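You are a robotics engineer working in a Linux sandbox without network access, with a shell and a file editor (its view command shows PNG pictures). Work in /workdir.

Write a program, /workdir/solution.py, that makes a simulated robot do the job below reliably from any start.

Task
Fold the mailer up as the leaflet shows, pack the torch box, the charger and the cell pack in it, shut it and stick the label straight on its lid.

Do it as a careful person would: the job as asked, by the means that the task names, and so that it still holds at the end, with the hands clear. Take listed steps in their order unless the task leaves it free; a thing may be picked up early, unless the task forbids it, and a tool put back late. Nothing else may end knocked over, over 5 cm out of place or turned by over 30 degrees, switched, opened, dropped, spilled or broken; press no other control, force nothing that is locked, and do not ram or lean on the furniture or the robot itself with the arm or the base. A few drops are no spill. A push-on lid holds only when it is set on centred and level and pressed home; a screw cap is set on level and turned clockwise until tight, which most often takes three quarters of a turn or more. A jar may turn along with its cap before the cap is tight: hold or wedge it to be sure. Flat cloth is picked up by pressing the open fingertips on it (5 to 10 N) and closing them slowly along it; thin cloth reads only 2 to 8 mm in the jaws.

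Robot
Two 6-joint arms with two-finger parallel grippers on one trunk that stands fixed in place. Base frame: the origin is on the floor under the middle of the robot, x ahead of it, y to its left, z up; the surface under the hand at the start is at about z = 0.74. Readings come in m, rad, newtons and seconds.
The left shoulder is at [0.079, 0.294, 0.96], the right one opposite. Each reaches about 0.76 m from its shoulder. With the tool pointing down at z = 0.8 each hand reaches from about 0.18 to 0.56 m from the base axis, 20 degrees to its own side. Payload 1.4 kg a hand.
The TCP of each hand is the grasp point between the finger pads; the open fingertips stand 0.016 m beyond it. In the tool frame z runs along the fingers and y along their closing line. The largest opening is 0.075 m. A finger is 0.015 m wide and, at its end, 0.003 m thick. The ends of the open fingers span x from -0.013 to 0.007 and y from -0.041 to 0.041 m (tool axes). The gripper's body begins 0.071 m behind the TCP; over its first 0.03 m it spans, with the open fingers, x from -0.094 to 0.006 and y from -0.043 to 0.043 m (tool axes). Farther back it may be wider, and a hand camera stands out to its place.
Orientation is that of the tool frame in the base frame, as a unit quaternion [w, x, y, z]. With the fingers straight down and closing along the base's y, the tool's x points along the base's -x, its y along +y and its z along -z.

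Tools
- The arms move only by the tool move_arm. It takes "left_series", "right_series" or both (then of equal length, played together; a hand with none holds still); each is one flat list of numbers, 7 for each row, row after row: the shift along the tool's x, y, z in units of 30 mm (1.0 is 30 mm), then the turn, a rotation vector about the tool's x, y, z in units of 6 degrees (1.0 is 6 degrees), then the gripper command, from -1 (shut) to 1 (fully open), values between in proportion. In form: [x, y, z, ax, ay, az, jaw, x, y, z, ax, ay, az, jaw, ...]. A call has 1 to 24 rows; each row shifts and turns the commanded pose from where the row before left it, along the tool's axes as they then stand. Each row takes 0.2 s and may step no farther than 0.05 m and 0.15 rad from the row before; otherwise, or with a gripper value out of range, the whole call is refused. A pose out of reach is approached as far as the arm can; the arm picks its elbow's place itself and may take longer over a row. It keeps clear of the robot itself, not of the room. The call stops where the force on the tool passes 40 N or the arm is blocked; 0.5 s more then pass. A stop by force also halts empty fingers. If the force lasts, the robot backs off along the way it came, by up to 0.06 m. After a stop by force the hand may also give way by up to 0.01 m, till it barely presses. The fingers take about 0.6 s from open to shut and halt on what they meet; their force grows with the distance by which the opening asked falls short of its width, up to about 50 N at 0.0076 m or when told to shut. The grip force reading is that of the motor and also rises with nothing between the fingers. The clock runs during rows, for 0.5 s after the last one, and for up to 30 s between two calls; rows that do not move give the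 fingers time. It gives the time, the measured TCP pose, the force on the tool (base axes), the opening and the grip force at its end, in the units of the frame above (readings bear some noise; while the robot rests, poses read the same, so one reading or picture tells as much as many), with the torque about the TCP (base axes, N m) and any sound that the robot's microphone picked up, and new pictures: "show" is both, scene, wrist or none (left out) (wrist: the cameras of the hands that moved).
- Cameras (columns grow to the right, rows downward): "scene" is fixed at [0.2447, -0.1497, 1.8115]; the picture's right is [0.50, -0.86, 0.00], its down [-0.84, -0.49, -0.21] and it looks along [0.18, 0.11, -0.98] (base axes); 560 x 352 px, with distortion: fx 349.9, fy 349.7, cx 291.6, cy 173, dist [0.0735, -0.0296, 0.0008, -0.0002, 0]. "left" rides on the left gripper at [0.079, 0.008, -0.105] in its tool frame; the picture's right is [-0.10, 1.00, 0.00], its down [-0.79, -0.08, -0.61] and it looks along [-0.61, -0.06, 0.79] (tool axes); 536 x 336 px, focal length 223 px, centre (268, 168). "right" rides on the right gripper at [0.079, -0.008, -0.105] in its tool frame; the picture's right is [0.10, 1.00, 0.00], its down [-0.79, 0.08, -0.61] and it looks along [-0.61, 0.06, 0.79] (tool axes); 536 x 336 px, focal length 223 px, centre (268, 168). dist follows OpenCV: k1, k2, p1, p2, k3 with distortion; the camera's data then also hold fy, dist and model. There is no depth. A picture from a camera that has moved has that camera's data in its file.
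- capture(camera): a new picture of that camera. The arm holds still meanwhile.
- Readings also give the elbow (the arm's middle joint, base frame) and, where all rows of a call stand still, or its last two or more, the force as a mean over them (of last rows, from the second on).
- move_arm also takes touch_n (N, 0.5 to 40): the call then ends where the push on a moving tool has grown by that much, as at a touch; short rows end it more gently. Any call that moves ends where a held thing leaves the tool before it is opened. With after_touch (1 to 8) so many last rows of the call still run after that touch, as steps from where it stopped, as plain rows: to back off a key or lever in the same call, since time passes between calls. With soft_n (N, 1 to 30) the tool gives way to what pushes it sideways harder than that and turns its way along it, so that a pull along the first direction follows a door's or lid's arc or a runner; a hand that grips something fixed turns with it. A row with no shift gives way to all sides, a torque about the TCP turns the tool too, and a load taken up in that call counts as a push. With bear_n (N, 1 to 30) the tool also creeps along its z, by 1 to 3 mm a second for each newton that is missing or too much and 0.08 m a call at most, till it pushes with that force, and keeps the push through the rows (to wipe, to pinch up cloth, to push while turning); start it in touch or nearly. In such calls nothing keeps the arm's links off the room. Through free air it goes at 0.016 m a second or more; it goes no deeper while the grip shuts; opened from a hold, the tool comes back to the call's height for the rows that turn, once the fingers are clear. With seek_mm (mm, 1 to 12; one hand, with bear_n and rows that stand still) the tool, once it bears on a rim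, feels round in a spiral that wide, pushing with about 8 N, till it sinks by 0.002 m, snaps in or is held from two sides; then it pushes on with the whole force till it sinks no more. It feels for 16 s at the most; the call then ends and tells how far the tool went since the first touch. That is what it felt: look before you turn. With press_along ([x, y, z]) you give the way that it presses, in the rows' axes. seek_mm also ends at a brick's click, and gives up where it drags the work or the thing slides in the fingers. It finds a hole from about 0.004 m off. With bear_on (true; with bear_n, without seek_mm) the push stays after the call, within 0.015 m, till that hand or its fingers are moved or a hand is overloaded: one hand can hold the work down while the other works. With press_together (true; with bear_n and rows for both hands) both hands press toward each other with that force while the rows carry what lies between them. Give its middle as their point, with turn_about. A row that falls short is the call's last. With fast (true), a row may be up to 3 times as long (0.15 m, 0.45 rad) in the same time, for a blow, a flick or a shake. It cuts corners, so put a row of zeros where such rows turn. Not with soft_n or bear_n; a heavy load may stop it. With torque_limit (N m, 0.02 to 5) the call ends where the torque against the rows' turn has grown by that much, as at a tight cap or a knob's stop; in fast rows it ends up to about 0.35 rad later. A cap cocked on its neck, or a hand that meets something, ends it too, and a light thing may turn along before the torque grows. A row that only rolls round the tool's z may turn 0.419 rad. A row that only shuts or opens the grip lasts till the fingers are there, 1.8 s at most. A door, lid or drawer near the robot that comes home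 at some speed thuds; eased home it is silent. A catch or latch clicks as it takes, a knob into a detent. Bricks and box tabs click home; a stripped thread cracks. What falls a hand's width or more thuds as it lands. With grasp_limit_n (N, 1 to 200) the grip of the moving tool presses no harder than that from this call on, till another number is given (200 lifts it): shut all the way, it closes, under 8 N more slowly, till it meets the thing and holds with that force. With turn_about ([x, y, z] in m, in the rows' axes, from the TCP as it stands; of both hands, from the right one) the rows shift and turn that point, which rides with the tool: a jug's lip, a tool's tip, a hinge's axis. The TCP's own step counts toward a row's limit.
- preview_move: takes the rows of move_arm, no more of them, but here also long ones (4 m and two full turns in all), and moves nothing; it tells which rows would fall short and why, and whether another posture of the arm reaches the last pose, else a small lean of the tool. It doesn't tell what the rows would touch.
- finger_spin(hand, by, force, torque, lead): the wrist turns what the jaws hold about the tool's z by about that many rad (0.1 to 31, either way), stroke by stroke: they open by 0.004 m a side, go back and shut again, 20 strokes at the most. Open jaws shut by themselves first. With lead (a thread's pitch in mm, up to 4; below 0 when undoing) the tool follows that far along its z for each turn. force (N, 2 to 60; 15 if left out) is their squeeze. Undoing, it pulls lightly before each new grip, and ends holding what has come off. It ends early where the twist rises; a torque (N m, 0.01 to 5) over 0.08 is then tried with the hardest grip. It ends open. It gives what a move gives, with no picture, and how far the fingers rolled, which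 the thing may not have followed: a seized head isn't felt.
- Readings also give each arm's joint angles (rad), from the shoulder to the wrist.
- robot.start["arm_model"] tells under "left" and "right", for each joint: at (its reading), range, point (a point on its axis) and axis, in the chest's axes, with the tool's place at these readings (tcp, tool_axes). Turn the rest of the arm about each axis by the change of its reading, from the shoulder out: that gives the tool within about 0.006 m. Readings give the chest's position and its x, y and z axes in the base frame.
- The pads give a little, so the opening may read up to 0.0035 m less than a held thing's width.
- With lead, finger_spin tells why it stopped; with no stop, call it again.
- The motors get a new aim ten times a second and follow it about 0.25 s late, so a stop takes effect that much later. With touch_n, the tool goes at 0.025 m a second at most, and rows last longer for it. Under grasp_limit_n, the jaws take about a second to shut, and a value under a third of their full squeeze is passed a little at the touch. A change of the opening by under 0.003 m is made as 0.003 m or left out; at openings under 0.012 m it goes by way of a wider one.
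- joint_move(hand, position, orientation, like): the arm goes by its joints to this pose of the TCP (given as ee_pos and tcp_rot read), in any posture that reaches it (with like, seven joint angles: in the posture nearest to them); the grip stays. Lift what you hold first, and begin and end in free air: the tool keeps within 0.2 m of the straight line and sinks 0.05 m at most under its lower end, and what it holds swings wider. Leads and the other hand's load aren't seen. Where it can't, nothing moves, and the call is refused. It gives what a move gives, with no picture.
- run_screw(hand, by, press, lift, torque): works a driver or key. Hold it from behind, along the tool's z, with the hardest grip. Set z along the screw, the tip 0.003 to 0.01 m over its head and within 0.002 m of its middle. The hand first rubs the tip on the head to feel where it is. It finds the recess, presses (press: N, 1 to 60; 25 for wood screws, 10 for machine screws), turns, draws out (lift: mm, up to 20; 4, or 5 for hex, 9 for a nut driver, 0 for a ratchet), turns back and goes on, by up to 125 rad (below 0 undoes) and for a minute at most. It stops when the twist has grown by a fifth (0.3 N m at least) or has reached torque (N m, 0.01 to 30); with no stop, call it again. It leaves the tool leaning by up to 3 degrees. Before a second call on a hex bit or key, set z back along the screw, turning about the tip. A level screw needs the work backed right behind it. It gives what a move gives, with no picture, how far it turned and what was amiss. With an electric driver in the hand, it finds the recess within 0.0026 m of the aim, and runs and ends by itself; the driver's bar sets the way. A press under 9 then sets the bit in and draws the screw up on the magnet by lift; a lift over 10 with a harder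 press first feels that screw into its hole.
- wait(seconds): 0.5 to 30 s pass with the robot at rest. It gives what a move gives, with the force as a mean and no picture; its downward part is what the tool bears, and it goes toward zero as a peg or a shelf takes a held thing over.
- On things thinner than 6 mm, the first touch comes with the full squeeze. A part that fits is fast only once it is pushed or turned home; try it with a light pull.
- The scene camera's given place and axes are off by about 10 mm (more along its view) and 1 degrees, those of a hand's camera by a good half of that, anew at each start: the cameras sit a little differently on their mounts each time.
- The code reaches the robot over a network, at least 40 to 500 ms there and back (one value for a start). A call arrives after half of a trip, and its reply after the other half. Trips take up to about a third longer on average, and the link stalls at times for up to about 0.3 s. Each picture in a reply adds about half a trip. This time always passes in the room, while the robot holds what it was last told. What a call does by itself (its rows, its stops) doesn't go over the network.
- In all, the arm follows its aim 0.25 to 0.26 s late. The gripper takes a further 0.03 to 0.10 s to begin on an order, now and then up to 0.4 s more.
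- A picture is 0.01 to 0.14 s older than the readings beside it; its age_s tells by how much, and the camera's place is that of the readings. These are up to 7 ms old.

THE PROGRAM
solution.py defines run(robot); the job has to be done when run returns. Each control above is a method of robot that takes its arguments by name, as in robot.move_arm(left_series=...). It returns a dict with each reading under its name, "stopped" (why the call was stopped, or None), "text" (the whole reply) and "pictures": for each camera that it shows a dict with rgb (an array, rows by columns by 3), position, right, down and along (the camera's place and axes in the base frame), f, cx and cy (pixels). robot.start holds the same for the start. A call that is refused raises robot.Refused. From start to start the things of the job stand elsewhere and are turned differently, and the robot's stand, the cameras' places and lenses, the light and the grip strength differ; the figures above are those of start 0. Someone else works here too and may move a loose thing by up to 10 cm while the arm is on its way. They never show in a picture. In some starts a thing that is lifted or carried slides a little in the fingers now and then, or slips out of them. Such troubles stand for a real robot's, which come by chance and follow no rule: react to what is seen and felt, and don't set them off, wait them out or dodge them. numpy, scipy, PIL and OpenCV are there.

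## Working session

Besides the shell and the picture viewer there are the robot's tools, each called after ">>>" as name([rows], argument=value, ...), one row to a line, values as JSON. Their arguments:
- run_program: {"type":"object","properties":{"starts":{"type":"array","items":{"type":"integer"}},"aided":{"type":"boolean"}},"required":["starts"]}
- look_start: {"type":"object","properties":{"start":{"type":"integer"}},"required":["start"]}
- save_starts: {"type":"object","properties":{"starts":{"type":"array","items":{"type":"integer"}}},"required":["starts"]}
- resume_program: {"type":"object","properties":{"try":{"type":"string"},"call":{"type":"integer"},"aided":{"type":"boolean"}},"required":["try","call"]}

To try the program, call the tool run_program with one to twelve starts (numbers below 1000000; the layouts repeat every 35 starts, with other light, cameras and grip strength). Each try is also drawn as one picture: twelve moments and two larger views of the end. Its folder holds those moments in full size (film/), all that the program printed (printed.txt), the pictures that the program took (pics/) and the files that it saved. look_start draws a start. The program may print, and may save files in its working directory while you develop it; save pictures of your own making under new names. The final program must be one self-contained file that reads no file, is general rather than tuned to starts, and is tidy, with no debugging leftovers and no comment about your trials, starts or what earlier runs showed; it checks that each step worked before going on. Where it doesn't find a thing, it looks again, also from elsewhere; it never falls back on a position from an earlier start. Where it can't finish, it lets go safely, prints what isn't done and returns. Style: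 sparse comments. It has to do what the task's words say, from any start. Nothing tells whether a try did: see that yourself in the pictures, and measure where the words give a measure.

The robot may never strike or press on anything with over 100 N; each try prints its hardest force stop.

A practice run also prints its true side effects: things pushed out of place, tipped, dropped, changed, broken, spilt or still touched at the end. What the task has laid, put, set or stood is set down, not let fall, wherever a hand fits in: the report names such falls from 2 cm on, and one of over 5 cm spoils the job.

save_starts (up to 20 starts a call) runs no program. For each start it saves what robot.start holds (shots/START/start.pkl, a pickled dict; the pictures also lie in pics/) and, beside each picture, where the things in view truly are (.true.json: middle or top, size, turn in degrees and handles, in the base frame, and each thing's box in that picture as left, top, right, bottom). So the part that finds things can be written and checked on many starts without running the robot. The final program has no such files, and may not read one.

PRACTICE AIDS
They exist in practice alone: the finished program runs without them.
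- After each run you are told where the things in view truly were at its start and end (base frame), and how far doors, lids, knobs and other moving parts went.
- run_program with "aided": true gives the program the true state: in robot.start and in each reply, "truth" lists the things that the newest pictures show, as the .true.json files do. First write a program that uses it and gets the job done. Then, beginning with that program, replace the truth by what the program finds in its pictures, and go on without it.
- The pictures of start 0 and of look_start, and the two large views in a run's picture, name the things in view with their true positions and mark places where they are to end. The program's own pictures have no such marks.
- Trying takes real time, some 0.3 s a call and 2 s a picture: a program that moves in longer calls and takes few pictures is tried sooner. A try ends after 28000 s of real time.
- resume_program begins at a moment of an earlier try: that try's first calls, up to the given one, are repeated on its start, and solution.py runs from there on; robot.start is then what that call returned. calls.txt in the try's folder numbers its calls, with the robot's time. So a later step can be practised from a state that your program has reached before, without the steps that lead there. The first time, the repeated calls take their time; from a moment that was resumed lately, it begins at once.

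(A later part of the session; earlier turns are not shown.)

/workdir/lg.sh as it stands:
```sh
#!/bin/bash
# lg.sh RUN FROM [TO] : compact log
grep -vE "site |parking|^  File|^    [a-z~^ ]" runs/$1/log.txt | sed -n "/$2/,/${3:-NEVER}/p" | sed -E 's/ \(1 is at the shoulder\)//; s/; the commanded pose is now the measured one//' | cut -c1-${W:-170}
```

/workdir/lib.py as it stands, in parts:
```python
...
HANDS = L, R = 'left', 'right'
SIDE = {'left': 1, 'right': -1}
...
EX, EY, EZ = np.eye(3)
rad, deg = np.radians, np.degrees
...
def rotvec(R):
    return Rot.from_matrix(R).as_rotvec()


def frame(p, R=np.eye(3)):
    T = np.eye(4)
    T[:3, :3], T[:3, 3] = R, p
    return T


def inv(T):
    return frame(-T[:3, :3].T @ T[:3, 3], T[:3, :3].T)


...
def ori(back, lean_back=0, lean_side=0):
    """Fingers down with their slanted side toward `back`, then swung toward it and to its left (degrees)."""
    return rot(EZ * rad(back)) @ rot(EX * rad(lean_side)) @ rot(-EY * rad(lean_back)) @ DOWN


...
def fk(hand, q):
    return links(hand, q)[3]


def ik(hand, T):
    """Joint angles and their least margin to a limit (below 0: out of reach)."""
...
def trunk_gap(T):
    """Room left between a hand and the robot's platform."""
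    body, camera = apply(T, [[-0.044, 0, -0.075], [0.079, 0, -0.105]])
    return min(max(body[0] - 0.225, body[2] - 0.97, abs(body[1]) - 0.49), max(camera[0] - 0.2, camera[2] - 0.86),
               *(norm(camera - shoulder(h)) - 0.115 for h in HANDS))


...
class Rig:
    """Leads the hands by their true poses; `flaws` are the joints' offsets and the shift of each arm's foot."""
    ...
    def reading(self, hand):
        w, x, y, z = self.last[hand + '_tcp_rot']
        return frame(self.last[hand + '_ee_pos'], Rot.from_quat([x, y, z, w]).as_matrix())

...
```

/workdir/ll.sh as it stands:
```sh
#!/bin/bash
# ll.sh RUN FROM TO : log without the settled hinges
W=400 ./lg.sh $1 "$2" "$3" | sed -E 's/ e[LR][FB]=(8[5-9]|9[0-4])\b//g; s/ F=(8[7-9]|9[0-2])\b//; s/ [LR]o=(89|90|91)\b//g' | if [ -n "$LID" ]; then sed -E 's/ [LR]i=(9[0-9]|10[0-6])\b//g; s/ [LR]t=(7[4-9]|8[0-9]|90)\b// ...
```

```bash
cd /workdir && for r in 112_start7 112_start12 112_start29 112_start3; do echo "--- $r"; W=230 ./lg.sh $r "== upright" "== left" | grep -E "upright|eased|up l|ease |62 70|25 55|0 27|pinch|palm|again|locked|heard|not rolled" | sed -E 's/ tip / /; s/ [we]R[FB]?=[-0-9]+//g' | cut -c1-150; done
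```

```text
--- 112_start7
== upright #189 t=394 real=1237 cpu=49
#192 eased l -119 24 133 F 2 3 -1 w0.0 | F=91 B=91 eLB=91 wL=-2 floor=3 (423 38 -93)
#200 up l -161 27 63 F -1 0 1 w69.6 | Li=5 Lt=5 Lo=62 B=91 eLF=91 eLB=91 wL=-2 floor=3 (421 39 -92)
#202 ease 0.003313 r 92 29 11 F 2 -1 6 w2.6 | Li=4 Lt=5 Lo=63 B=90 eLF=91 eLB=91 wL=-2 floor=2 (420 39 -92)
#203 62 70 0 l -122 20 69 F -1 -0 3 w69.6 | Li=4 Lt=5 Lo=85 B=90 eLF=91 eLB=91 wL=-2 floor=2 (420 39 -92)
#204 62 70 0 l -83 15 72 F -5 -0 -1 w69.6 | Li=13 Lt=31 Lo=90 B=90 eLF=91 eLB=91 wL=-2 floor=2 (419 40 -91)
#206 25 55 -0.2439 l -73 15 45 F -5 -1 3 w54.2 | Li=40 Lt=67 Lo=90 B=90 eLF=91 eLB=91 wL=-2 (419 39 -91)
#209 0 27 -4 l -87 14 15 F -1 -2 5 w25.9 | Li=94 Lt=69 Lo=90 B=88 eLF=91 eLB=91 (417 40 -90)
#211 pinch 25 l -93 19 17 F -0 -1 -0 w8.6 | Li=113 Lt=67 Lo=90 B=88 eLF=90 eLB=90 (418 39 -91)
#212 palm 8 l -94 18 16 F -1 -4 13 w8.6 | Li=113 Lt=67 Lo=90 B=88 eLF=90 eLB=90 (418 39 -91)
#213 palm 16 l -95 17 15 F -1 -4 21 w8.6 | = (418 39 -91)
#215 palm 22 l -96 14 10 F -1 -3 27 w8.6 | Li=112 Lt=68 Lo=90 B=88 eLF=90 eLB=90 (418 39 -91)
#216 palm 27 l -99 11 8 F -1 -5 30 w8.6 | = (418 39 -91)
#218 ease 0.003319 r 94 27 10 F 2 -1 5 w2.6 | = (418 39 -91)
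#219 again l -90 16 14 F 2 3 10 w31.4 | Li=92 Lt=72 Lo=89 B=88 eLF=90 eLB=90 (418 39 -91)
#220 pinch 25 l -93 19 16 F 0 -0 -1 w8.9 | Li=110 Lt=70 Lo=90 B=88 eLF=90 eLB=90 (418 39 -91)
#221 palm 8 l -94 17 15 F -1 -1 15 w8.9 | = (418 39 -91)
#222 palm 16 l -95 17 14 F 0 -3 23 w8.9 | = (418 39 -91)
#224 palm 22 l -97 13 9 F -1 -2 27 w8.9 | Li=109 Lt=71 Lo=90 B=88 eLF=90 eLB=90 (418 39 -91)
#225 palm 27 l -99 11 7 F -0 -2 30 w8.9 | = (418 39 -91)
#227 ease 0.003448 r 93 27 10 F 2 0 6 w2.6 | Li=108 Lt=72 Lo=90 B=88 eLF=90 eLB=90 (418 39 -91)
   ! #228 heard: click, click
#228 again l -95 16 13 F -0 0 14 w31.7 | Li=98 Lt=82 Lo=90 B=88 eLF=90 eLB=90 (418 40 -91)
#229 pinch 25 l -94 16 14 F -0 -0 -1 w9.1 | Li=96 Lt=85 Lo=90 B=88 eLF=90 eLB=90 (417 41 -91)
#230 palm 8 l -95 16 13 F 0 -1 12 w9.1 | = (417 41 -91)
#234 locked 2 | Li=95 Lt=84 Lo=90 B=88 eLF=90 wL=-2 (417 41 -91)
--- 112_start12
== upright #229 t=370 real=1140 cpu=52
#232 eased l -121 23 132 F 1 1 -0 w0.0 | B=92 eLF=89 eLB=90 wL=-2 (425 8 -98)
#240 up l -160 27 62 F 0 1 -0 w70.0 | Li=4 Lt=5 Lo=64 B=92 eLF=89 eLB=90 wL=-2 (423 10 -96)
#242 ease 0.0009683 r 91 33 11 F 3 -1 4 w2.6 | Li=4 Lt=5 Lo=65 B=91 eLF=89 eLB=90 wL=-2 (422 10 -96)
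#243 ease 0.001646 r 91 34 12 F 2 -3 4 w2.6 | Li=4 Lt=5 Lo=65 B=91 eLF=89 eLB=90 wL=-2 (423 11 -96)
#244 ease 0.002162 r 90 35 12 F 3 -1 2 w2.6 | Li=4 Lt=5 Lo=66 B=90 eLF=89 eLB=90 wL=-2 (423 11 -96)
#245 ease 0.003419 r 89 37 14 F 3 -1 2 w2.6 | = (424 12 -96)
#246 62 70 0 l -122 20 67 F -1 2 -2 w70.0 | Li=4 Lt=5 Lo=87 B=90 eLF=89 eLB=90 wL=-2 (424 12 -96)
#247 62 70 0 l -86 17 69 F -5 -1 -1 w70.2 | Li=12 Lt=36 Lo=90 B=89 eLF=92 eLB=93 wL=-2 (421 10 -92)
#249 25 55 -0.2481 l -74 17 44 F -3 -0 4 w53.7 | Li=52 Lt=61 Lo=91 B=89 eLF=96 eLB=102 wL=-2 (419 7 -91)
#253 0 27 -3.166 l -83 19 19 F -3 -3 12 w28.4 | Li=109 Lt=49 Lo=89 B=87 eLF=89 eLB=91 wL=-2 (418 5 -92)
#256 pinch 25 l -94 22 21 F 1 -1 2 w8.6 | Li=123 Lt=57 Lo=90 B=87 eLF=90 eLB=90 wL=-2 (427 8 -97)
#257 palm 8 l -95 22 19 F -0 -3 13 w8.6 | Li=121 Lt=59 Lo=90 B=87 eLF=90 eLB=90 wL=-2 (427 8 -97)
#258 palm 16 l -93 20 16 F 0 -2 20 w8.6 | Li=120 Lt=60 Lo=90 B=87 eLF=90 eLB=90 wL=-2 (427 8 -97)
#260 palm 22 l -93 18 13 F 0 -1 24 w8.6 | = (427 8 -97)
#261 palm 27 l -94 13 6 F -1 -2 27 w8.6 | Li=119 Lt=60 Lo=90 B=87 eLF=90 eLB=90 wL=-2 (427 8 -97)
#263 ease 0.001802 r 94 31 14 F 1 -1 4 w2.6 | Li=119 Lt=61 Lo=90 B=87 eLF=90 eLB=90 wL=-2 (427 8 -97)
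#264 ease 0.002038 r 94 31 14 F 0 -1 2 w2.6 | = (427 8 -97)
#265 ease 0.002137 r 93 32 14 F 1 -1 0 w2.6 | = (427 8 -97)
#266 ease 0.002092 r 93 31 14 F 1 -1 0 w2.6 | = (427 8 -97)
#268 again l -90 20 15 F 1 0 12 w32.6 | Li=96 Lt=66 Lo=89 B=87 eLF=89 eLB=90 wL=-2 (427 9 -97)
#269 pinch 25 l -95 22 20 F -0 1 2 w9.0 | Li=111 Lt=69 Lo=90 B=87 eLF=90 eLB=90 wL=-2 (427 8 -97)
#270 palm 8 l -94 21 17 F -1 -1 13 w9.2 | = (427 8 -97)
#271 palm 16 l -93 20 14 F -1 -2 19 w9.2 | Li=108 Lt=72 Lo=90 B=87 eLF=90 eLB=90 wL=-2 (427 8 -97)
#273 palm 22 l -93 17 11 F -1 -3 23 w9.2 | Li=104 Lt=76 Lo=90 B=88 eLF=90 eLB=90 wL=-2 (427 8 -97)
   ! #274 heard: click, click
#274 palm 27 l -94 13 4 F -1 -2 26 w9.2 | Li=100 Lt=80 Lo=90 B=88 eLF=90 eLB=90 wL=-2 (427 8 -97)
#278 locked 2 | Li=100 Lt=79 Lo=90 B=88 eLF=90 wL=-2 (426 9 -97)
--- 112_start29
== upright #351 t=748 real=1757 cpu=72
#354 eased l -119 39 131 F 0 2 -0 w0.0 | B=85 eLF=91 eLB=91 wL=-2 (412 70 -99)
#362 up l -161 20 60 F 1 -2 0 w69.8 | Li=4 Lt=5 Lo=63 B=84 eLF=91 eLB=91 wL=-2 (410 72 -98)
#364 ease 0.002911 r 95 36 13 F 1 -0 4 w2.6 | Li=4 Lt=5 Lo=63 B=84 eLF=91 eLB=91 wL=-2 (410 72 -98)
#365 62 70 0 l -121 17 63 F -2 -0 1 w69.8 | Li=4 Lt=5 Lo=85 B=84 eLF=91 eLB=91 wL=-2 (410 72 -98)
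#366 62 70 0 l -82 13 69 F -6 -1 2 w70.1 | Li=12 Lt=29 Lo=92 B=84 eLF=102 eLB=112 wL=-2 (405 71 -94)
#368 25 55 -1.291 l -72 13 44 F -5 -2 5 w53.8 | Li=45 Lt=61 Lo=92 B=84 eLF=101 eLB=112 wL=-2 (403 69 -93)
#372 0 27 -4 l -84 11 17 F -3 -7 11 w28.8 | Li=107 Lt=51 Lo=90 B=82 eLF=91 eLB=92 (402 68 -92)
#374 pinch 25 l -94 18 19 F -0 -1 -1 w9.0 | Li=122 Lt=57 Lo=90 B=82 eLF=90 eLB=90 wL=-2 (409 68 -96)
#375 palm 8 l -94 17 17 F -0 -4 17 w8.6 | Li=120 Lt=60 Lo=90 B=83 eLF=90 eLB=90 wL=-2 (409 68 -96)
#376 palm 16 l -94 16 15 F 0 -2 27 w8.6 | Li=119 Lt=61 Lo=90 B=83 eLF=90 eLB=90 wL=-2 (409 68 -96)
#378 palm 22 l -94 13 9 F -0 -2 26 w8.6 | Li=116 Lt=63 Lo=90 B=83 eLF=90 eLB=90 wL=-2 (409 68 -96)
#379 palm 27 l -94 10 7 F -1 -2 30 w8.6 | Li=116 Lt=64 Lo=90 B=83 eLF=90 eLB=90 wL=-2 (409 68 -96)
#381 ease 0.002731 r 95 31 14 F 0 1 4 w2.6 | = (409 68 -96)
#382 again l -90 16 14 F 0 -0 14 w31.7 | Li=90 Lt=74 Lo=89 B=83 eLF=89 eLB=89 (409 69 -96)
#383 pinch 25 l -93 19 17 F -1 -2 3 w9.3 | Li=111 Lt=69 Lo=90 B=83 eLF=90 eLB=90 wL=-2 (408 69 -96)
#384 palm 8 l -93 18 16 F -0 -5 17 w9.3 | Li=110 Lt=70 Lo=90 B=83 eLF=90 eLB=90 wL=-2 (408 68 -96)
#385 palm 16 l -92 17 14 F -1 -3 24 w9.3 | Li=108 Lt=72 Lo=90 B=83 eLF=90 eLB=90 wL=-2 (408 68 -96)
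#387 palm 22 l -93 14 9 F -2 -3 26 w9.3 | Li=104 Lt=76 Lo=90 B=84 eLF=90 eLB=90 wL=-2 (408 68 -96)
#388 palm 27 l -94 10 6 F -1 -2 28 w9.3 | Li=102 Lt=78 Lo=90 B=84 eLF=90 eLB=90 wL=-2 (408 68 -96)
   ! #389 heard: click, click
#390 ease 0.002472 r 94 30 13 F 1 1 4 w2.6 | Li=100 Lt=80 Lo=90 B=84 eLF=90 eLB=90 wL=-2 (408 68 -96)
#391 again l -92 17 13 F -0 0 16 w32.3 | Li=99 Lt=81 Lo=90 B=85 eLF=90 eLB=90 wL=-2 (408 69 -96)
#392 pinch 25 l -94 19 16 F -0 -0 1 w9.3 | Li=96 Lt=84 Lo=90 B=85 eLF=90 eLB=90 wL=-2 (408 69 -96)
#393 palm 8 l -93 18 14 F -1 -3 16 w9.3 | = (408 69 -96)
#397 locked 2 | Li=96 Lt=83 Lo=90 B=85 wL=-2 (408 69 -96)
--- 112_start3
== upright #215 t=364 real=1066 cpu=50
#218 eased l -119 21 126 F 0 2 -0 w0.0 | B=92 eLF=89 eLB=89 wL=-2 floor=2 (410 90 -104)
#226 up l -161 22 62 F 1 -1 0 w70.3 | Li=4 Lt=5 Lo=62 eLF=89 eLB=89 wL=-2 floor=2 (409 91 -104)
#228 ease 0.002218 r 92 31 10 F 1 -2 5 w2.7 | = (408 92 -104)
#229 62 70 0 l -121 17 64 F -2 1 -1 w70.3 | Li=4 Lt=4 Lo=86 eLF=89 eLB=89 wL=-2 (408 92 -104)
#230 62 70 0 l -85 15 70 F -9 1 -2 w70.3 | Li=14 Lt=33 Lo=90 Ro=2 eLF=90 eLB=90 wL=-3 floor=2 (407 93 -103)
#232 25 55 -0.5923 l -75 17 44 F -5 1 3 w52.6 | Li=46 Lt=65 Lo=90 eLF=90 eLB=90 wL=-2 (406 92 -102)
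#236 0 27 -4 l -87 12 14 F -1 -2 4 w27.9 | Li=65 Lt=96 Lo=90 B=90 eLF=90 eLB=90 (405 92 -102)
#238 pinch 25 l -90 12 15 F -0 -4 9 w22.3 | Li=79 Lt=87 Lo=89 B=90 eLF=90 eLB=90 (406 91 -102)
#239 pinch 35 l -89 12 15 F -2 -4 11 w21.8 | Li=80 Lt=86 Lo=89 B=90 eLF=90 eLB=90 (406 91 -102)
#240 pinch 48 l -90 12 15 F -1 -4 13 w20.2 | Li=85 Lt=82 Lo=89 B=90 eLF=90 eLB=90 (406 91 -102)
#241 pinch 48 l -90 12 16 F -3 -4 13 w19.0 | Li=88 Lt=80 Lo=89 B=90 eLF=90 eLB=90 (406 90 -102)
#242 pinch 48 l -90 12 16 F -3 -3 13 w18.3 | Li=90 Lt=79 Lo=89 B=90 eLF=90 eLB=90 (407 90 -102)
#244 ease 0.00227 r 95 30 12 F 1 -0 5 w2.7 | Li=95 Lt=76 Lo=89 B=90 eLF=90 eLB=90 (407 90 -103)
#245 again l -88 14 13 F 1 1 17 w31.6 | Li=94 Lt=76 Lo=89 B=90 eLF=90 eLB=90 (407 91 -103)
#246 pinch 25 l -93 18 18 F -2 -1 4 w9.0 | Li=110 Lt=70 Lo=90 B=90 eLF=90 eLB=90 (406 91 -103)
   ! #247 heard: click, click
#247 palm 8 l -92 17 15 F 0 -4 17 w9.2 | Li=100 Lt=80 Lo=90 B=90 eLF=90 eLB=90 (406 90 -103)
#251 locked 2 | Li=99 Lt=80 Lo=90 B=90 eLF=90 wL=-2 (406 90 -103)
```

```bash
cd /workdir && cat > lk.py <<'E'
import glob,re,sys
for d in sorted(glob.glob('runs/11[0-2]_*')):
    try: L=open(d+'/log.txt').read().splitlines()
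    except: continue
    st={}; out={'l':[],'r':[]}; hand=None; click=False
    for l in L:
        if '|' in l and not l.split('|')[1].strip().startswith('='):
            st=dict((k,int(v)) for k,v in re.findall(r'(\w+)=(-?\d+)',l.split('|')[1]))
        if 'heard' in l and 'click' in l: click=True
        m=re.match(r'#\d+ (pinch|palm|again|0 27) ?(\S*) ?([lr]) tip (\S+) (\S+) (\S+) F (\S+) (\S+) (\S+) w(\S+)',l)
        if m and 'lean' not in l:
            h=m.group(3); n=h.upper()
            k=m.group(1)
            if k=='pinch' and float(m.group(10))>11: continue
            tag={'pinch':'p','palm':'P'+m.group(2),'again':'A','0 27':'r'}[k]
            if k in('pinch','again','0 27'): out[h].append('%s[B%d F%d]%d'%(tag,st.get('B',0),st.get('F',0),st.get(n+'t',0))+('*' if click else ''))
            else: out[h].append('%d'%st.get(n+'t',0)+('*' if click else ''))
            click=False
    for h in 'lr':
        if out[h]: print(d[5:].replace('start',''),h,' '.join(out[h])[:230])
E
python lk.py
```

```text
111_0 l r[B88 F0]98 p[B87 F0]73 77 81*
111_0 r r[B88 F0]98 p[B0 F87]72 74 81*
111_10 l r[B91 F90]83 p[B91 F0]70 80*
111_10 r r[B90 F90]98 p[B90 F90]70 72 80*
111_13 l r[B91 F0]77 p[B91 F0]70 70 70 72 72 A[B91 F0]81* p[B91 F0]85 85
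111_13 r r[B91 F89]98 p[B91 F89]70 71 80*
111_15 l r[B88 F0]76 p[B88 F0]72 78 82*
111_15 r r[B88 F0]98 p[B0 F91]69 78 82*
111_2 l r[B91 F0]73 p[B91 F0]70 70 71 71 72 A[B91 F0]90 p[B91 F0]71 81*
111_2 r r[B91 F88]97 p[B91 F87]72 73 81*
111_21 l r[B84 F0]88 p[B84 F0]70 80*
111_21 r r[B87 F0]98 p[B0 F87]71 77 82*
111_30 l r[B85 F0]52 p[B85 F0]57 60 64 66 68 A[B86 F0]68 p[B85 F0]69 70 73 78 80*
111_30 r r[B87 F0]98 p[B0 F87]72 78 81*
111_31 l r[B80 F0]51 p[B81 F0]56 60 60 64 66 A[B83 F0]77 p[B83 F0]70 72 74 80*
111_31 r r[B88 F0]98 p[B0 F88]74 76 81*
111_9 l r[B84 F0]82 p[B84 F0]70 82*
111_9 r r[B87 F90]97 p[B87 F90]71 73 81*
112_1 l r[B88 F0]90 p[B88 F0]73 82*
112_1 r r[B88 F0]97 p[B0 F90]70 75 80*
112_12 l r[B87 F0]49 p[B87 F0]57 59 60 60 60 A[B87 F0]66 p[B87 F0]69 69 72 76 80*
112_12 r r[B88 F0]98 p[B0 F87]72 81*
112_18 l r[B0 F0]27 r[B0 F0]28 r[B0 F0]31 p[B0 F0]50 56 60 61 62 A[B0 F0]60 p[B91 F0]64 65 65 65 66 A[B91 F0]67 p[B91 F0]68 68 68 68 68 A[B0 F0]65 p[B91 F0]67 67 67 68 68 A[B0 F0]67 p[B91 F0]68 68 68 68 69 A[B91 F0]66 r[B90 F0]17 r[B90 F0]
112_19 l r[B88 F0]91 p[B88 F0]72 81*
112_19 r r[B88 F90]98 p[B88 F90]72 77 81*
112_27 l r[B86 F0]94 p[B85 F0]70 72 78 82*
112_27 r r[B87 F0]98 p[B0 F87]71 74 82*
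112_29 l r[B82 F0]51 p[B82 F0]57 60 61 63 64 A[B83 F0]74 p[B83 F0]69 70 72 76 78 A[B85 F0]81* p[B85 F0]84 84
112_29 r r[B87 F0]98 p[B0 F87]71 75 82*
112_3 l r[B90 F0]96 A[B90 F0]76 p[B90 F0]70 80*
112_3 r r[B90 F0]98 p[B0 F90]70 72 80*
112_4 l r[B90 F0]85 p[B89 F0]76 81*
112_4 r r[B89 F87]98 p[B88 F87]73 74 81*
112_5 l r[B90 F0]90 p[B90 F0]68 82*
112_5 r r[B90 F91]98 p[B90 F91]70 73 80*
112_6 l r[B91 F0]74 p[B90 F0]70 71 75 79 80*
112_6 r r[B90 F87]98 p[B90 F87]71 73 81*
112_7 l r[B88 F0]69 p[B88 F0]67 67 67 68 68 A[B88 F0]72 p[B88 F0]70 70 70 71 71 A[B88 F0]82* p[B88 F0]85 85
112_7 r r[B88 F91]96 p[B88 F91]69 75 80*
```

```bash
cd /workdir && for d in runs/11[12]_*; do echo "$(basename $d | sed s/start//) $(grep -E 'palm r lean' $d/log.txt | tail -1 | sed -E 's/.*lean/lean/; s/\|.*//') // $(grep -E '^#[0-9]+ upright' $d/log.txt | grep -oE '\b[FB]=[0-9]+' | tr '\n' ' ') // $(grep -m1 -E 'borne' $d/log.txt | sed -E 's/.*tip//; s/\|.*//') // $(grep -m1 -E '^#[0-9]+ 0 27 .* l tip' $d/log.txt | grep -oE '\b(Lt|B|F)=[0-9]+' | tr '\n' ' ')"; done
```

```text
111_0 lean 51 floorz 5 tip 94 31 10 F -1 2 20 w2.2  // F=89 B=89  //  92 32 9 F -0 2 17 w2.5  // Lt=98 B=88 
111_10 lean 52 floorz 1 tip 94 28 11 F -0 2 16 w2.1  //  //  92 28 11 F 1 -0 15 w2.5  // Lt=83 F=90 B=91 
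111_13 lean 51 floorz 1 tip 92 28 9 F -0 1 15 w2.2  //  //  92 27 8 F 2 -0 12 w2.6  // Lt=77 B=91 
111_15 lean 51 floorz 5 tip 94 28 10 F 0 1 17 w2.2  // B=90  //  93 29 8 F 1 2 16 w2.4  // Lt=76 B=88 
111_2 lean 51 floorz 3 tip 92 29 10 F -1 2 15 w2.2  // F=91 B=92  //  92 30 8 F 2 -1 14 w2.6  // Lt=73 B=91 
111_21 lean 52 floorz 5 tip 94 33 12 F 1 5 18 w2.2  //  //  94 36 10 F 1 -0 14 w2.7  // Lt=88 B=84 
111_3  //  //  // 
111_30 lean 51 floorz 5 tip 93 31 12 F 1 3 20 w2.3  // B=89  //  92 32 11 F 2 1 15 w2.7  // Lt=52 B=85 
111_31 lean 51 floorz 2 tip 92 25 9 F -0 1 16 w2.3  // F=88 B=80  //  93 25 9 F 2 1 14 w2.6  // Lt=51 B=80 
111_4  //  //  // 
111_5  //  //  // 
111_9 lean 50 floorz 5 tip 92 27 8 F -1 2 15 w2.3  //  //  89 29 8 F 1 -0 14 w2.6  // Lt=82 B=84 
112_1 lean 51 floorz 6 tip 93 28 9 F -1 2 17 w2.2  // F=91 B=90  //  90 29 7 F 0 3 14 w2.4  // Lt=90 B=88 
112_12 lean 52 floorz 3 tip 94 31 12 F 2 2 18 w2.2  // F=91 B=92  //  92 32 10 F 1 1 18 w2.6  // Lt=49 B=87 
112_18 lean 52 floorz 1 tip 96 29 14 F 1 -1 14 w2.4  // F=74 B=92  //  94 29 14 F 1 0 14 w2.4  // Lt=27 
112_19 lean 52 floorz 4 tip 93 30 10 F 1 1 17 w2.4  //  //  92 31 8 F 1 -1 13 w2.4  // Lt=91 B=88 
112_27 lean 52 floorz 5 tip 95 29 12 F 1 1 19 w2.1  // B=90  //  95 31 10 F 1 -2 17 w2.6  // Lt=94 B=86 
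112_29 lean 51 floorz 3 tip 93 32 12 F -1 2 19 w2.2  //  //  94 33 10 F 1 -2 15 w2.6  // Lt=51 B=82 
112_3 lean 51 floorz 6 tip 93 29 10 F -0 2 17 w2.2  // B=92  //  92 29 7 F 4 2 16 w2.7  // Lt=96 B=90 
112_32  //  //  // 
112_4 lean 50 floorz 5 tip 93 29 8 F 2 2 16 w2.1  // F=89 B=91  //  93 30 5 F 1 -1 15 w2.6  // Lt=85 B=90 
112_5 lean 51 floorz 5 tip 96 29 11 F 1 1 19 w2.1  // B=91  //  94 30 8 F -1 3 17 w2.7  // Lt=90 B=90 
112_6 lean 52 floorz 5 tip 93 28 12 F -0 1 17 w2.3  // F=92 B=92  //  91 28 10 F -1 2 15 w2.5  // Lt=74 B=91 
112_7 lean 51 floorz 6 tip 93 26 9 F -0 0 18 w2.2  // B=91  //  92 26 8 F 2 0 15 w2.6  // Lt=69 B=88 
```

```bash
cd /workdir && LID=1 C=190 ./ll.sh 112_start6 "== packed" | grep -vE "^   look.*dM -?[01] -?[01] " | tail -62
```

```text
#542 hold r tip 93 -27 40 F -0 -1 1 w8.9 | wL=-2 wR=94 (401 -41 -82)
#551 grip l tip -124 61 146 F -1 -0 0 w2.3 | lid=2 wR=94 (401 -41 -82)
#553 bent l tip -109 34 147 F -1 -2 0 w2.3 | wL=55 wR=94 (401 -41 -82)
#557 wing | wL=47 wR=94 (401 -41 -82)
#559 70 l tip -97 51 138 F -1 1 1 w47.3 | wL=81 wR=94 (401 -41 -82)
#560 115 l tip -63 42 143 F -1 -1 -2 w48.2 | wL=120 wR=94 (401 -41 -82)
#561 135 l tip -54 49 142 F -3 -2 0 w34.6 | wL=137 wR=94 (402 -42 -83)
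#562 175 l tip -54 62 141 F -1 -1 2 w7.0 | wL=172 wR=94 (402 -43 -83)
#566 wing | wL=95 wR=94 (402 -43 -83)
#573 grip l tip -11 66 212 F -0 0 1 w2.4 | lid=-2 tuck=2 wL=95 wR=94 (402 -43 -83)
#574 turned 5 l tip -10 100 174 F -0 -2 2 w2.4 | B=84 lid=-20 tuck=110 wL=95 wR=94 (405 -44 -84)
#579 tuck | lid=-4 tuck=56 wL=95 wR=94 (404 -44 -83)
== tuck #579 t=1022 real=2850 cpu=98
#584 backed r tip 48 70 33 F 0 -8 2 w1.0 | lid=-4 tuck=56 wL=94 wR=94 (397 -35 -83)
#587 landed l tip 6 47 184 F 1 2 1 w58.3 | lid=7 tuck=61 wL=94 wR=94 (397 -35 -83)
#588 behind l tip 8 15 177 F 0 -0 2 w55.4 | lid=11 tuck=75 wL=94 wR=94 (397 -35 -83)
#589 33 l tip 7 18 151 F -1 -3 4 w52.6 | lid=13 tuck=111 wL=94 wR=94 (397 -35 -83)
#590 40 l tip 5 21 142 F 0 0 7 w49.7 | lid=14 tuck=123 wL=94 wR=94 (397 -35 -83)
#591 vee -0.003735 -0.0009457 l tip 6 18 142 F -2 -3 3 w49.7 | lid=14 tuck=122 wL=94 wR=94 (397 -35 -83)
#592 lowered 40 l tip 8 -13 112 F 0 -0 6 w49.9 | lid=44 tuck=119 wL=94 wR=94 (400 -35 -83)
#593 lowered 68 l tip 8 -31 72 F -1 -2 7 w49.3 | lid=72 tuck=117 wL=94 wR=94 (401 -35 -83)
#597 tilted l tip -3 -36 68 F -1 1 2 w71.8 | lid=84 tuck=94 wL=94 wR=94 (389 -29 -83)
   ! #598 stopped in row 17 (left hand): the arm was blocked (hand on something outside)
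#598 pressed l tip 8 -30 68 F -0 -0 -1 w71.8 | F=86 lid=92 tuck=88 wL=94 wR=94 floor=2 (392 -36 -80)
   look #602 q0.97 lead 77/5 dM 2 -0 -0.3 wR-4
#602 shut | lid=91 tuck=89 wR=94 (346 -31 -82)
#611 seat (0, 0, 0) l tip -95 -2 65 F 1 0 20 w0.0 | lid=91 tuck=89 wL=94 wR=94 (346 -31 -82)
   look #618 q0.90 wL-4 wR-4
#621 seat (0, 0, 0) r tip 95 -0 64 F 0 -0 18 w1.0 | lid=91 tuck=89 wL=94 wR=94 
#623 shut | lid=91 tuck=89 wL=94 wR=94 
== shut #623 t=1119 real=3103 cpu=107
#626 found feeder (557 -378 -57) off -1 1 1 | lid=91 tuck=89 wL=94 wR=94 (346 -31 -82)
#626 label (-1, -20) 35 88 -0.01681 | = (346 -31 -82)
#626 ROUTE r 0.007608 tip 318 -82 193 F -0 1 -0 w1.0 | = (346 -31 -82)
#631 hover feeder (556 -379 -58) off -1 -0 0 | lid=91 tuck=89 wL=94 (346 -31 -82)
#634 under [-29 -20 2.18] [-30 -21.1 1.11] label in tool [24.7 -8.96 41.6] on box (375 135 25) tilt 0 z [0.814, 0.816] feeder [0.562, -0.365, 0.777] | = (346 -31 -82)
   ! #637 right hand : row 4 (row 4: joint 6 at its end; short by 0.004 m and 0.122 rad)
   ! #638 right hand : row 1 (row 1: joint 6 at its end; short by 0.002 m and 0.052 rad)
   ! #639 right hand : row 1 (row 1: joint 6 at its end; short by 0.002 m and 0.052 rad)
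#639 gripped 0.0002 label in tool [25.5 -22.5 43.2] on box (375 142 25) tilt 0 z [0.815, 0.841] feeder [0.562, -0.365, 0.777] | = (346 -31 -82)
#640 peel 0.014 0.009555 [0.5 -1 0.1] label in tool [24.1 -18.4 46.5] on box (367 150 25) tilt 16 z [0.815, 0.855] feeder [0.562, -0.365, 0.777] | = (346 -31 -82)
#641 peel 0.02 0.01654 [0.9 -0.3 -1] label in tool [22.7 -15.9 48.8] on box (364 158 25) tilt 21 z [0.815, 0.862] feeder [0.562, -0.365, 0.777] | = (346 -31 -82)
   ! #642 right hand : row 12 (row 12: joint 6 at its end; short by 0.006 m and 0.017 rad)
#645 ROUTE r 0.00358 tip 362 93 191 F -1 0 -1 w0.1 | lid=91 tuck=89 wL=94 (346 -31 -82)
   look #651 q0.91 dM -2 -1 -0.3 wL-4
#655 seen 0.6149 (-3 -6 -1) label in tool [19.4 11.9 50.2] on box (-1 -8 -5) tilt 40 z [0.819, 0.887] feeder [0.562, -0.365, 0.777] | = (346 -31 -82)
   ! #657 right hand : row 8 (row 8: the arm would meet the robot's body; short by 0.003 m and 0.0 rad)
   ! #658 right hand : row 1 (row 1: the arm would meet the robot's body; short by 0.004 m and 0.0 rad)
   ! #659 right hand : row 1 (row 1: the arm would meet the robot's body; short by 0.004 m and 0.0 rad)
#659 label in tool [18.9 -4.51 53.8] on box (2 4 -0) tilt 14 z [0.806, 0.834] feeder [0.562, -0.365, 0.777] | lid=90 tuck=89 wL=94 (346 -31 -82)
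   ! #664 right hand : row 1 (row 1: the arm would meet the robot's body; short by 0.004 m and 0.0 rad)
   ! #665 right hand : row 1 (row 1: the arm would meet the robot's body; short by 0.005 m and 0.0 rad)
   ! #666 right hand : row 4 (row 4: the arm would meet the robot's body; short by 0.005 m and 0.0 rad)
#667 ROUTE r 0.03616 tip -22 -33 89 F 1 1 0 w14.2 | lid=92 tuck=88 wL=94 (346 -31 -82)
#669 label in tool [-40.8 309 147] on box (16 -3 15) tilt 1 z [0.802, 0.807] feeder [0.562, -0.365, 0.777] | = (346 -31 -82)
   look #681 q0.81 dM -2 -1 -0.3 wL-4 wR-4
#681 seen 0.8818 (12 -2 16) label in tool [-38.7 309 148] on box (16 -4 15) tilt 2 z [0.802, 0.806] feeder [0.562, -0.365, 0.777] | lid=91 wL=94 wR=94 (346 -31 -82)
#681 label | = (346 -31 -82)
== label #681 t=1251 real=3514 cpu=117
Traceback (most recent call last):
<run_path>.Stuck: the label sticks askew
```

```bash
cd /workdir && grep "site " runs/112_start32/log.txt | cut -c1-110; C=190 ./ll.sh 112_start32 "== parked" | grep -vE " lag | caged |^   look.*dM -?[01] -?[01] " | tail -52
```

```text
#65 site flat (380 69 -87) 0.0002171 0.028 0 1 | = (530 175 121)
#65 site left ears (374 33 -85) 0.0004935 0.02231 0 1 | = (530 175 121)
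#65 site right ears (353 257 -86) 0.01861 0.0221 2.025e-06 1 | = (530 175 121)
#65 site left side (419 35 -98) 0.001603 0.02221 0 1 | = (530 175 121)
#65 site right side (475 114 -106) 0.003851 0.02238 0 1 | = (530 175 121)
#65 site packing (416 66 -87) 0.00133 0.02212 0 0.0283 | = (530 175 121)
#248 slid (383 158 -110) (344 163 -124) | = (333 172 -122)
#248 stroke 1 0.0223 (380 69 -87) | = (333 172 -122)
#274 slid (380 69 -87) (338 79 -106) | = (332 89 -104)
#274 stroke 1 0.0241 (380 69 -87) | = (332 89 -104)
#292 slid (380 69 -87) (360 78 -97) | = (353 90 -95)
#292 stroke 1 0.0241 (380 69 -87) | = (353 90 -95)
#310 slid (380 69 -87) (375 69 -91) | = (369 81 -90)
#319 pin r tip 25 22 -2 F -1 1 19 w0.0 | = (370 82 -90)
#326 ear l -0.6732 tip -140 82 47 F 1 2 0 w70.3 | eLB=18 (370 82 -90)
#331 grip l 2.833 tip -107 92 12 F -1 6 -2 w10.6 | eLB=39 (370 82 -90)
#334 swung | B=20 eLB=25 (369 82 -89)
#336 flat l tip -139 79 7 F -0 -0 1 w0.0 | B=16 (369 82 -89)
#341 raised | B=16 eLB=9 (369 82 -89)
#351 pin r tip 50 -43 -1 F -1 -1 20 w0.0 | = (370 82 -89)
#352 in l tip -89 202 1 F -2 -1 0 w0.0 | B=21 eLB=9 wL=2 (374 78 -94)
#353 135 l tip -60 -5 85 F -0 5 3 w0.0 | B=136 lid=4 tuck=-9 eLB=-3 wL=13 (379 72 -99)
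#358 back | B=65 eLB=7 wL=13 (379 72 -99)
#358 back | = (379 72 -99)
== back #358 t=540 real=1268 cpu=60
   look #367 q0.86 lead 26/3 dM 2 0 1.1
#367 over | B=56 eLB=7 wL=13 floor=34 (380 73 -99)
   ! #369 stopped in row 23 (right hand): the arm was blocked (arm near the robot's body)
   ! #370 right hand : row 2 (row 2: the arm would meet the robot's body; short by 0.006 m and 0.0 rad)
   ! #371 right hand : row 1 (row 1: the arm would meet the robot's body; short by 0.012 m and 0.0 rad)
   ! #372 right hand : row 1 (row 1: the arm would meet the robot's body; short by 0.005 m and 0.0 rad)
   ! #373 right hand : row 1 (row 1: the arm would meet the robot's body; short by 0.005 m and 0.0 rad)
   ! #374 right hand : row 1 (row 1: the arm would meet the robot's body; short by 0.023 m and 0.0 rad)
   ! #375 right hand : row 1 (row 1: the arm would meet the robot's body; short by 0.023 m and 0.0 rad)
   ! #376 right hand : row 1 (row 1: the arm would meet the robot's body; short by 0.023 m and 0.0 rad)
#377 grip r tip 94 -121 130 F 1 -0 0 w0.0 | B=56 floor=34 (380 73 -99)
   ! #383 right hand : row 6 (row 6: the arm would meet the robot's body; short by 0.011 m and 0.0 rad)
   ! #384 right hand : row 1 (row 1: the arm would meet the robot's body; short by 0.012 m and 0.0 rad)
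   ! #385 right hand : row 1 (row 1: the arm would meet the robot's body; short by 0.007 m and 0.0 rad)
   ! #386 right hand : row 1 (row 1: the arm would meet the robot's body; short by 0.007 m and 0.0 rad)
   ! #388 right hand : row 1 (row 1: the arm would meet the robot's body; short by 0.023 m and 0.0 rad)
   ! #389 right hand : row 1 (row 1: the arm would meet the robot's body; short by 0.023 m and 0.0 rad)
   ! #390 right hand : row 1 (row 1: the arm would meet the robot's body; short by 0.023 m and 0.0 rad)
#391 grip r tip 95 -129 131 F -1 -0 1 w0.0 | floor=34 (380 73 -99)
   ! #392 right hand : row 6 (row 6: the arm would meet the robot's body; short by 0.006 m and 0.0 rad)
   ! #397 right hand : row 6 (row 6: the arm would meet the robot's body; short by 0.012 m and 0.0 rad)
   ! #398 right hand : row 1 (row 1: the arm would meet the robot's body; short by 0.011 m and 0.0 rad)
   ! #399 right hand : row 1 (row 1: the arm would meet the robot's body; short by 0.008 m and 0.017 rad)
   ! #400 right hand : row 1 (row 1: the arm would meet the robot's body; short by 0.009 m and 0.017 rad)
   ! #402 right hand : row 1 (row 1: the arm would meet the robot's body; short by 0.024 m and 0.0 rad)
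   ! #403 right hand : row 1 (row 1: the arm would meet the robot's body; short by 0.024 m and 0.0 rad)
   ! #404 right hand : row 1 (row 1: the arm would meet the robot's body; short by 0.023 m and 0.0 rad)
#405 grip r tip 97 -132 131 F 1 0 1 w0.0 | = (380 73 -99)
   ! #406 right hand : row 6 (row 6: the arm would meet the robot's body; short by 0.01 m and 0.0 rad)
Traceback (most recent call last):
<run_path>.Stuck: could not fold up the front wall

   ! #410 right hand : row 1 (row 1: the arm would meet the robot's body; short by 0.024 m and 0.0 rad)
```

```bash
cd /workdir && LID=1 C=170 ./ll.sh 112_start1 "== right" "== packed" | head -30; grep -l SLIPPED runs/1[01]*/log.txt | while read f; do echo $f; grep -B3 SLIPPED $f | cut -c1-150; done | tail -60
```

```text
== right #266 t=546 real=1633 cpu=58
   look #272 q0.77 dM 0 -0 0.4
#272 carried (420 10 -90) l tip -94 -9 25 F -2 -3 -1 w8.8 | wL=-2 (428 15 -90)
   look #277 q0.78 dM -0 1 -0.1
#277 found torch box (303 348 -39) off 3 3 1 | wL=-2 (426 16 -89)
#280 hover torch box (304 349 141) off 3 1 1 | wL=-2 (426 16 -89)
#284 pick torch box [1.14 -2.77 7.33] 0.0394 | = (426 16 -89)
   ! #286 stopped in row 13 (left hand): the held thing left the tool
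#286 SLIPPED torch box l (-43 -1 180) z16 tip -36 2 93 F 1 2 0 w18.3 | wL=-2 (426 16 -89)
#294 found torch box (421 61 92) off 7 -6 2 | wL=-2 (426 16 -89)
#294 found charger (547 434 105) off 2 5 1 | = (426 16 -89)
#297 hover charger (547 436 105) off 4 4 1 | wL=-2 (426 16 -89)
#301 pick charger [1.61 2.12 5.85] 0.031 | wL=-2 (426 16 -89)
   look #308 q0.77 dM 0 0 -0.4
#313 put l tip -6 6 13 F 0 -0 2 w31.0 | wL=-2 (426 16 -89)
#318 at (-6 8 180) z14 | wL=-2 (426 16 -90)
#322 found cell pack (339 -249 99) off 0 -2 -1 | wL=-2 (426 16 -90)
#325 hover cell pack (340 -249 100) off 1 -3 0 | wL=-2 (426 16 -90)
#329 pick cell pack [1.29 2.45 6.9] 0.0359 | wL=-2 (426 16 -90)
   look #335 q0.77 dM -0 0 0.8
#337 put r tip 35 6 9 F 0 0 0 w35.9 | (426 16 -90)
#342 at (36 7 -179) z15 | (426 16 -90)
#343 packed | wL=-2 (426 16 -90)
== packed #343 t=680 real=1857 cpu=68
runs/103_start4/log.txt
#31 hover torch box (288 293 -10) off -3 -3 0 | = (496 150 121)
#36 pick torch box [1.3 -2.66 4.85] 0.0394 | = (496 150 121)
   ! #39 stopped in row 12 (left hand): the held thing left the tool; the commanded pose is now the measured one
#39 SLIPPED torch box l (378 -44 13) z13 tip 384 -40 42 F 0 1 -2 w17.1 | = (496 150 121)
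runs/104_start31/log.txt
#70 hover cell pack (231 -173 98) off -0 4 -2 | = (265 117 -83)
#74 pick cell pack [-3.11 0.792 5.52] 0.0541 | = (265 117 -83)
   ! #75 stopped in row 3 (right hand): the held thing left the tool; the commanded pose is now the measured one
#75 SLIPPED cell pack r (282 -70 -177) z12 tip 284 -72 39 F 1 -2 0 w33.5 | = (265 117 -83)
runs/105_start31/log.txt
#51 hover charger (418 431 148) off 1 -6 -2 | = (265 117 -83)
#55 pick charger [0.185 2.86 4.42] 0.0312 | = (265 117 -83)
   ! #57 stopped in row 5 (left hand): the held thing left the tool; the commanded pose is now the measured one
#57 SLIPPED charger l (-326 188 -128) z11 tip -362 213 41 F -1 -0 1 w11.9 | = (265 117 -83)
runs/112_start1/log.txt
#280 hover torch box (304 349 141) off 3 1 1 | Li=98 Lt=82 Rt=80 F=90 wL=-2 (426 16 -89)
#284 pick torch box [1.14 -2.77 7.33] 0.0394 | = (426 16 -89)
   ! #286 stopped in row 13 (left hand): the held thing left the tool; the commanded pose is now the measured one
#286 SLIPPED torch box l (-43 -1 180) z16 tip -36 2 93 F 1 2 0 w18.3 | Li=98 Lt=82 Rt=80 Ro=90 F=90 B=89 wL=-2 (426 16 -89)
runs/112_start4/log.txt
#16 hover cell pack (272 -140 30) off -3 -1 -4 | = (496 150 121)
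#20 pick cell pack [-0.114 -2.23 4.67] 0.0362 | = (496 150 121)
   ! #22 stopped in row 12 (right hand): the held thing left the tool; the commanded pose is now the measured one
#22 SLIPPED cell pack r (-235 339 -145) z12 tip -263 350 69 F -1 -1 -2 w22.1 | = (496 150 121)
```

```bash
cd /workdir; grep -l preview_move *.py | head; cat runs/112_start32/calls.txt | sed -n '368,372p' | cut -c1-300; grep -c "robot's body" runs/11[0-2]*/log.txt | grep -v ":0"; cat dry3.py | head -70
```

```text
368 566.8 s move_arm
369 572.1 s move_arm
370 573.2 s move_arm
371 574.0 s move_arm
372 574.9 s move_arm
runs/111_start15/log.txt:1
runs/111_start31/log.txt:1
runs/112_start32/log.txt:25
runs/112_start6/log.txt:6
# kinematic dry run of the whole job on the layouts: python dry3.py 1 2 3
exec(open('tp.py').read().split("if __name__")[0])
exec(compile(open('job.py').read()+open('job2.py').read(),'job','exec'))
import traceback, collections
RESTS=[]; _forcing=forcing
def forcing(hand,T,force,point):
    C=_forcing(hand,T,force,point); base=next((r for c,r in RESTS[::-1] if np.allclose(c,T,atol=1e-6)),T); RESTS.append((C,base)); del RESTS[:-60]; return C
class Fake:
    truth={}
    def __init__(s,st):
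        s.start=st; s.r=dict(st); s.low=collections.defaultdict(lambda:1); s.n=0; s.rows=0
        s.cmd={h:frame(st[h+'_ee_pos'],Rot.from_quat(np.roll(st[h+'_tcp_rot'],-1)).as_matrix()) for h in HANDS}
    def move_arm(s,**k):
        names=[f.name for f in traceback.extract_stack() if f.filename in('job','hands.py','sites.py') and f.name not in('<lambda>','until','erect','finish','approach','settle','step','lid_step','back_step','lock_side','fold_ears')]
        r=s.r=dict(s.r,text='',stopped=None); s.n+=1
        for h in HANDS:
            rows=np.reshape(k.get(h+'_series',[]),(-1,7)); s.rows+=len(rows)
            for row in rows:
                s.cmd[h]=s.cmd[h]@twist(np.r_[row[:3]*.03,rad(row[3:6]*6)])
                key=(names[0] if names else '?',h[0]); s.low[key]=min(s.low[key],s.j.reach(h,s.cmd[h]))
            if len(rows):
                if spread(s.cmd[h],s.j.cmd[h])>.002: print('LAG',names,h,spread(s.cmd[h],s.j.cmd[h]))
                T=next((b for c,b in RESTS[::-1] if spread(c,s.cmd[h])<.001),s.cmd[h])
                T=raised(T,max(0,TABLE-apply(T,TIP)[2]))
                w=(row[6]+1)*.0375
                if w==0 and ('grasp_limit_n' in k or r[h+'_width']<.06 and s.grip.get(h)):
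                    if 'grasp_limit_n' in k: s.grip[h]=s.item if 'pick' in names else .009 if {'lock','hold_side'}&set(names) else .0026
                    w=s.grip[h]
                else: s.grip[h]=0
                r[h+'_width']=w; r[h+'_ee_pos']=T[:3,3]; r[h+'_tcp_rot']=np.roll(Rot.from_matrix(T[:3,:3]).as_quat(),1)
                if 'lock' in names and k.get('grasp_limit_n')==10 and norm((s.cmd[h]-T)[:3,3])>.075: r['text']='heard: click, click'
        return r
    grip={}
    def wait(s,**k): return s.r
class Dry(Job):
    def look(s,cameras=None,shift=0,spare=None,otherwise=None,**e):
        s.angle.update({k:v[0] for k,v in e.items()}); return 1
    def survey(s): pass
    def see_label(s,P): return np.eye(4)
    def find(s,n): return s.things[n]
    def spot(s,n,*a): return s.things[n]
    def pick(s,h,n,G): s.robot.item=span(n,G); return Job.pick(s,h,n,G)
    def say(s,*a,**k):
        if a[0]=='ROUTE': print('ROUTE',a[1][0],'%.0f'%(a[2]*1000),[f.name for f in traceback.extract_stack() if f.filename=='job'][-1:],end=' ')
        if a[0]=='seat' and a[1]!=(0,0,0): print('seat',a[1],end=' ')
        if a[0]=='site' and a[1]=='right ears': print(fmt(a[2]),'%.0f/%.0f'%(a[4]*1000,a[5]*1000),end=' ')
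        if a[0]=='label': print('label',a[1:4],'%.0f'%(a[4]*1000),end=' ')
    variant=(6,3,40)
    hinge_z=mark=record=true_place=off=label_state=lambda *a,**k:None
if __name__=='__main__':
  for i in map(int,sys.argv[1:]):
    k=setup(i); j=Dry(Fake(k.robot.start)); j.robot.j=j; t=time.process_time()
    for a in 'foot things M angle wall level bare'.split(): setattr(j,a,getattr(k,a))
    print(i,end=' ')
    try:
        for h in HANDS: j.stand_off(h)
        j.prepare(); j.erect(); j.fill(); j.shut(); j.stick(); j.clear_off()
    except Stuck as e: print('STUCK',e,end=' ')
    print({'%s.%s'%k:round(v*1000) for k,v in j.robot.low.items() if v<.003},'calls',j.robot.n,'rows',j.robot.rows,'cpu %.0f'%(time.process_time()-t),flush=True)
```

```bash
cd /workdir && cp -r old/v12 /tmp/v12_bak 2>/dev/null; cat mk.sh; cat > probe.py <<'E'

def run(robot):
    import pickle
    j = Rig(robot); rng = np.random.default_rng(1); out = []
    while len(out) < 700:
        hand = HANDS[len(out) % 2]
        R = ori(-SIDE[hand] * rng.uniform(-30, 110), rng.uniform(-20, 62), rng.uniform(-70, 70))
        if R[2, 2] > -0.25: continue
        T = frame([0, SIDE[hand] * rng.uniform(-0.2, 0.4), rng.uniform(0.755, 0.97)], R)
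        xs = [x for x in np.arange(0.5, 0.1, -0.005) if ik(hand, frame(EX * x) @ T)[1] > 0.03]
        if len(xs) < 20 or xs[0] - xs[-1] > 0.005 * len(xs): continue
        xs = [x for x in xs if trunk_gap(frame(EX * x) @ T) > -0.04]
        if len(xs) < 20 or trunk_gap(frame(EX * xs[-1]) @ T) > 0.05: continue
        xs = xs[::-1][:44:2][::-1]
        q0, q1 = ik(hand, j.reading(hand))[0], ik(hand, frame(EX * xs[0]) @ T)[0]
        way = [fk(hand, (q0 + q1) / 2)] + [frame(EX * x) @ T for x in xs]
        rows, A = [], j.reading(hand)
        for B in way:
            D = inv(A) @ B; A = B
            rows += [*(D[:3, 3] / 0.03), *(deg(rotvec(D[:3, :3])) / 6), 1]
        try: text = robot.preview_move(**{hand + '_series': [float(v) for v in rows]})['text']
        except robot.Refused as e: text = 'refused ' + str(e)
        out.append((hand, way, text))
        if len(out) < 5: print(text)
    pickle.dump(out, open('probe.pkl', 'wb'))
E
./mk.sh lib.py probe.py; wc -l solution.py
```

```text
#!/bin/bash
cat "$@" > solution.py && python -c "import ast;ast.parse(open('solution.py').read())" && echo built
built
321 solution.py
```

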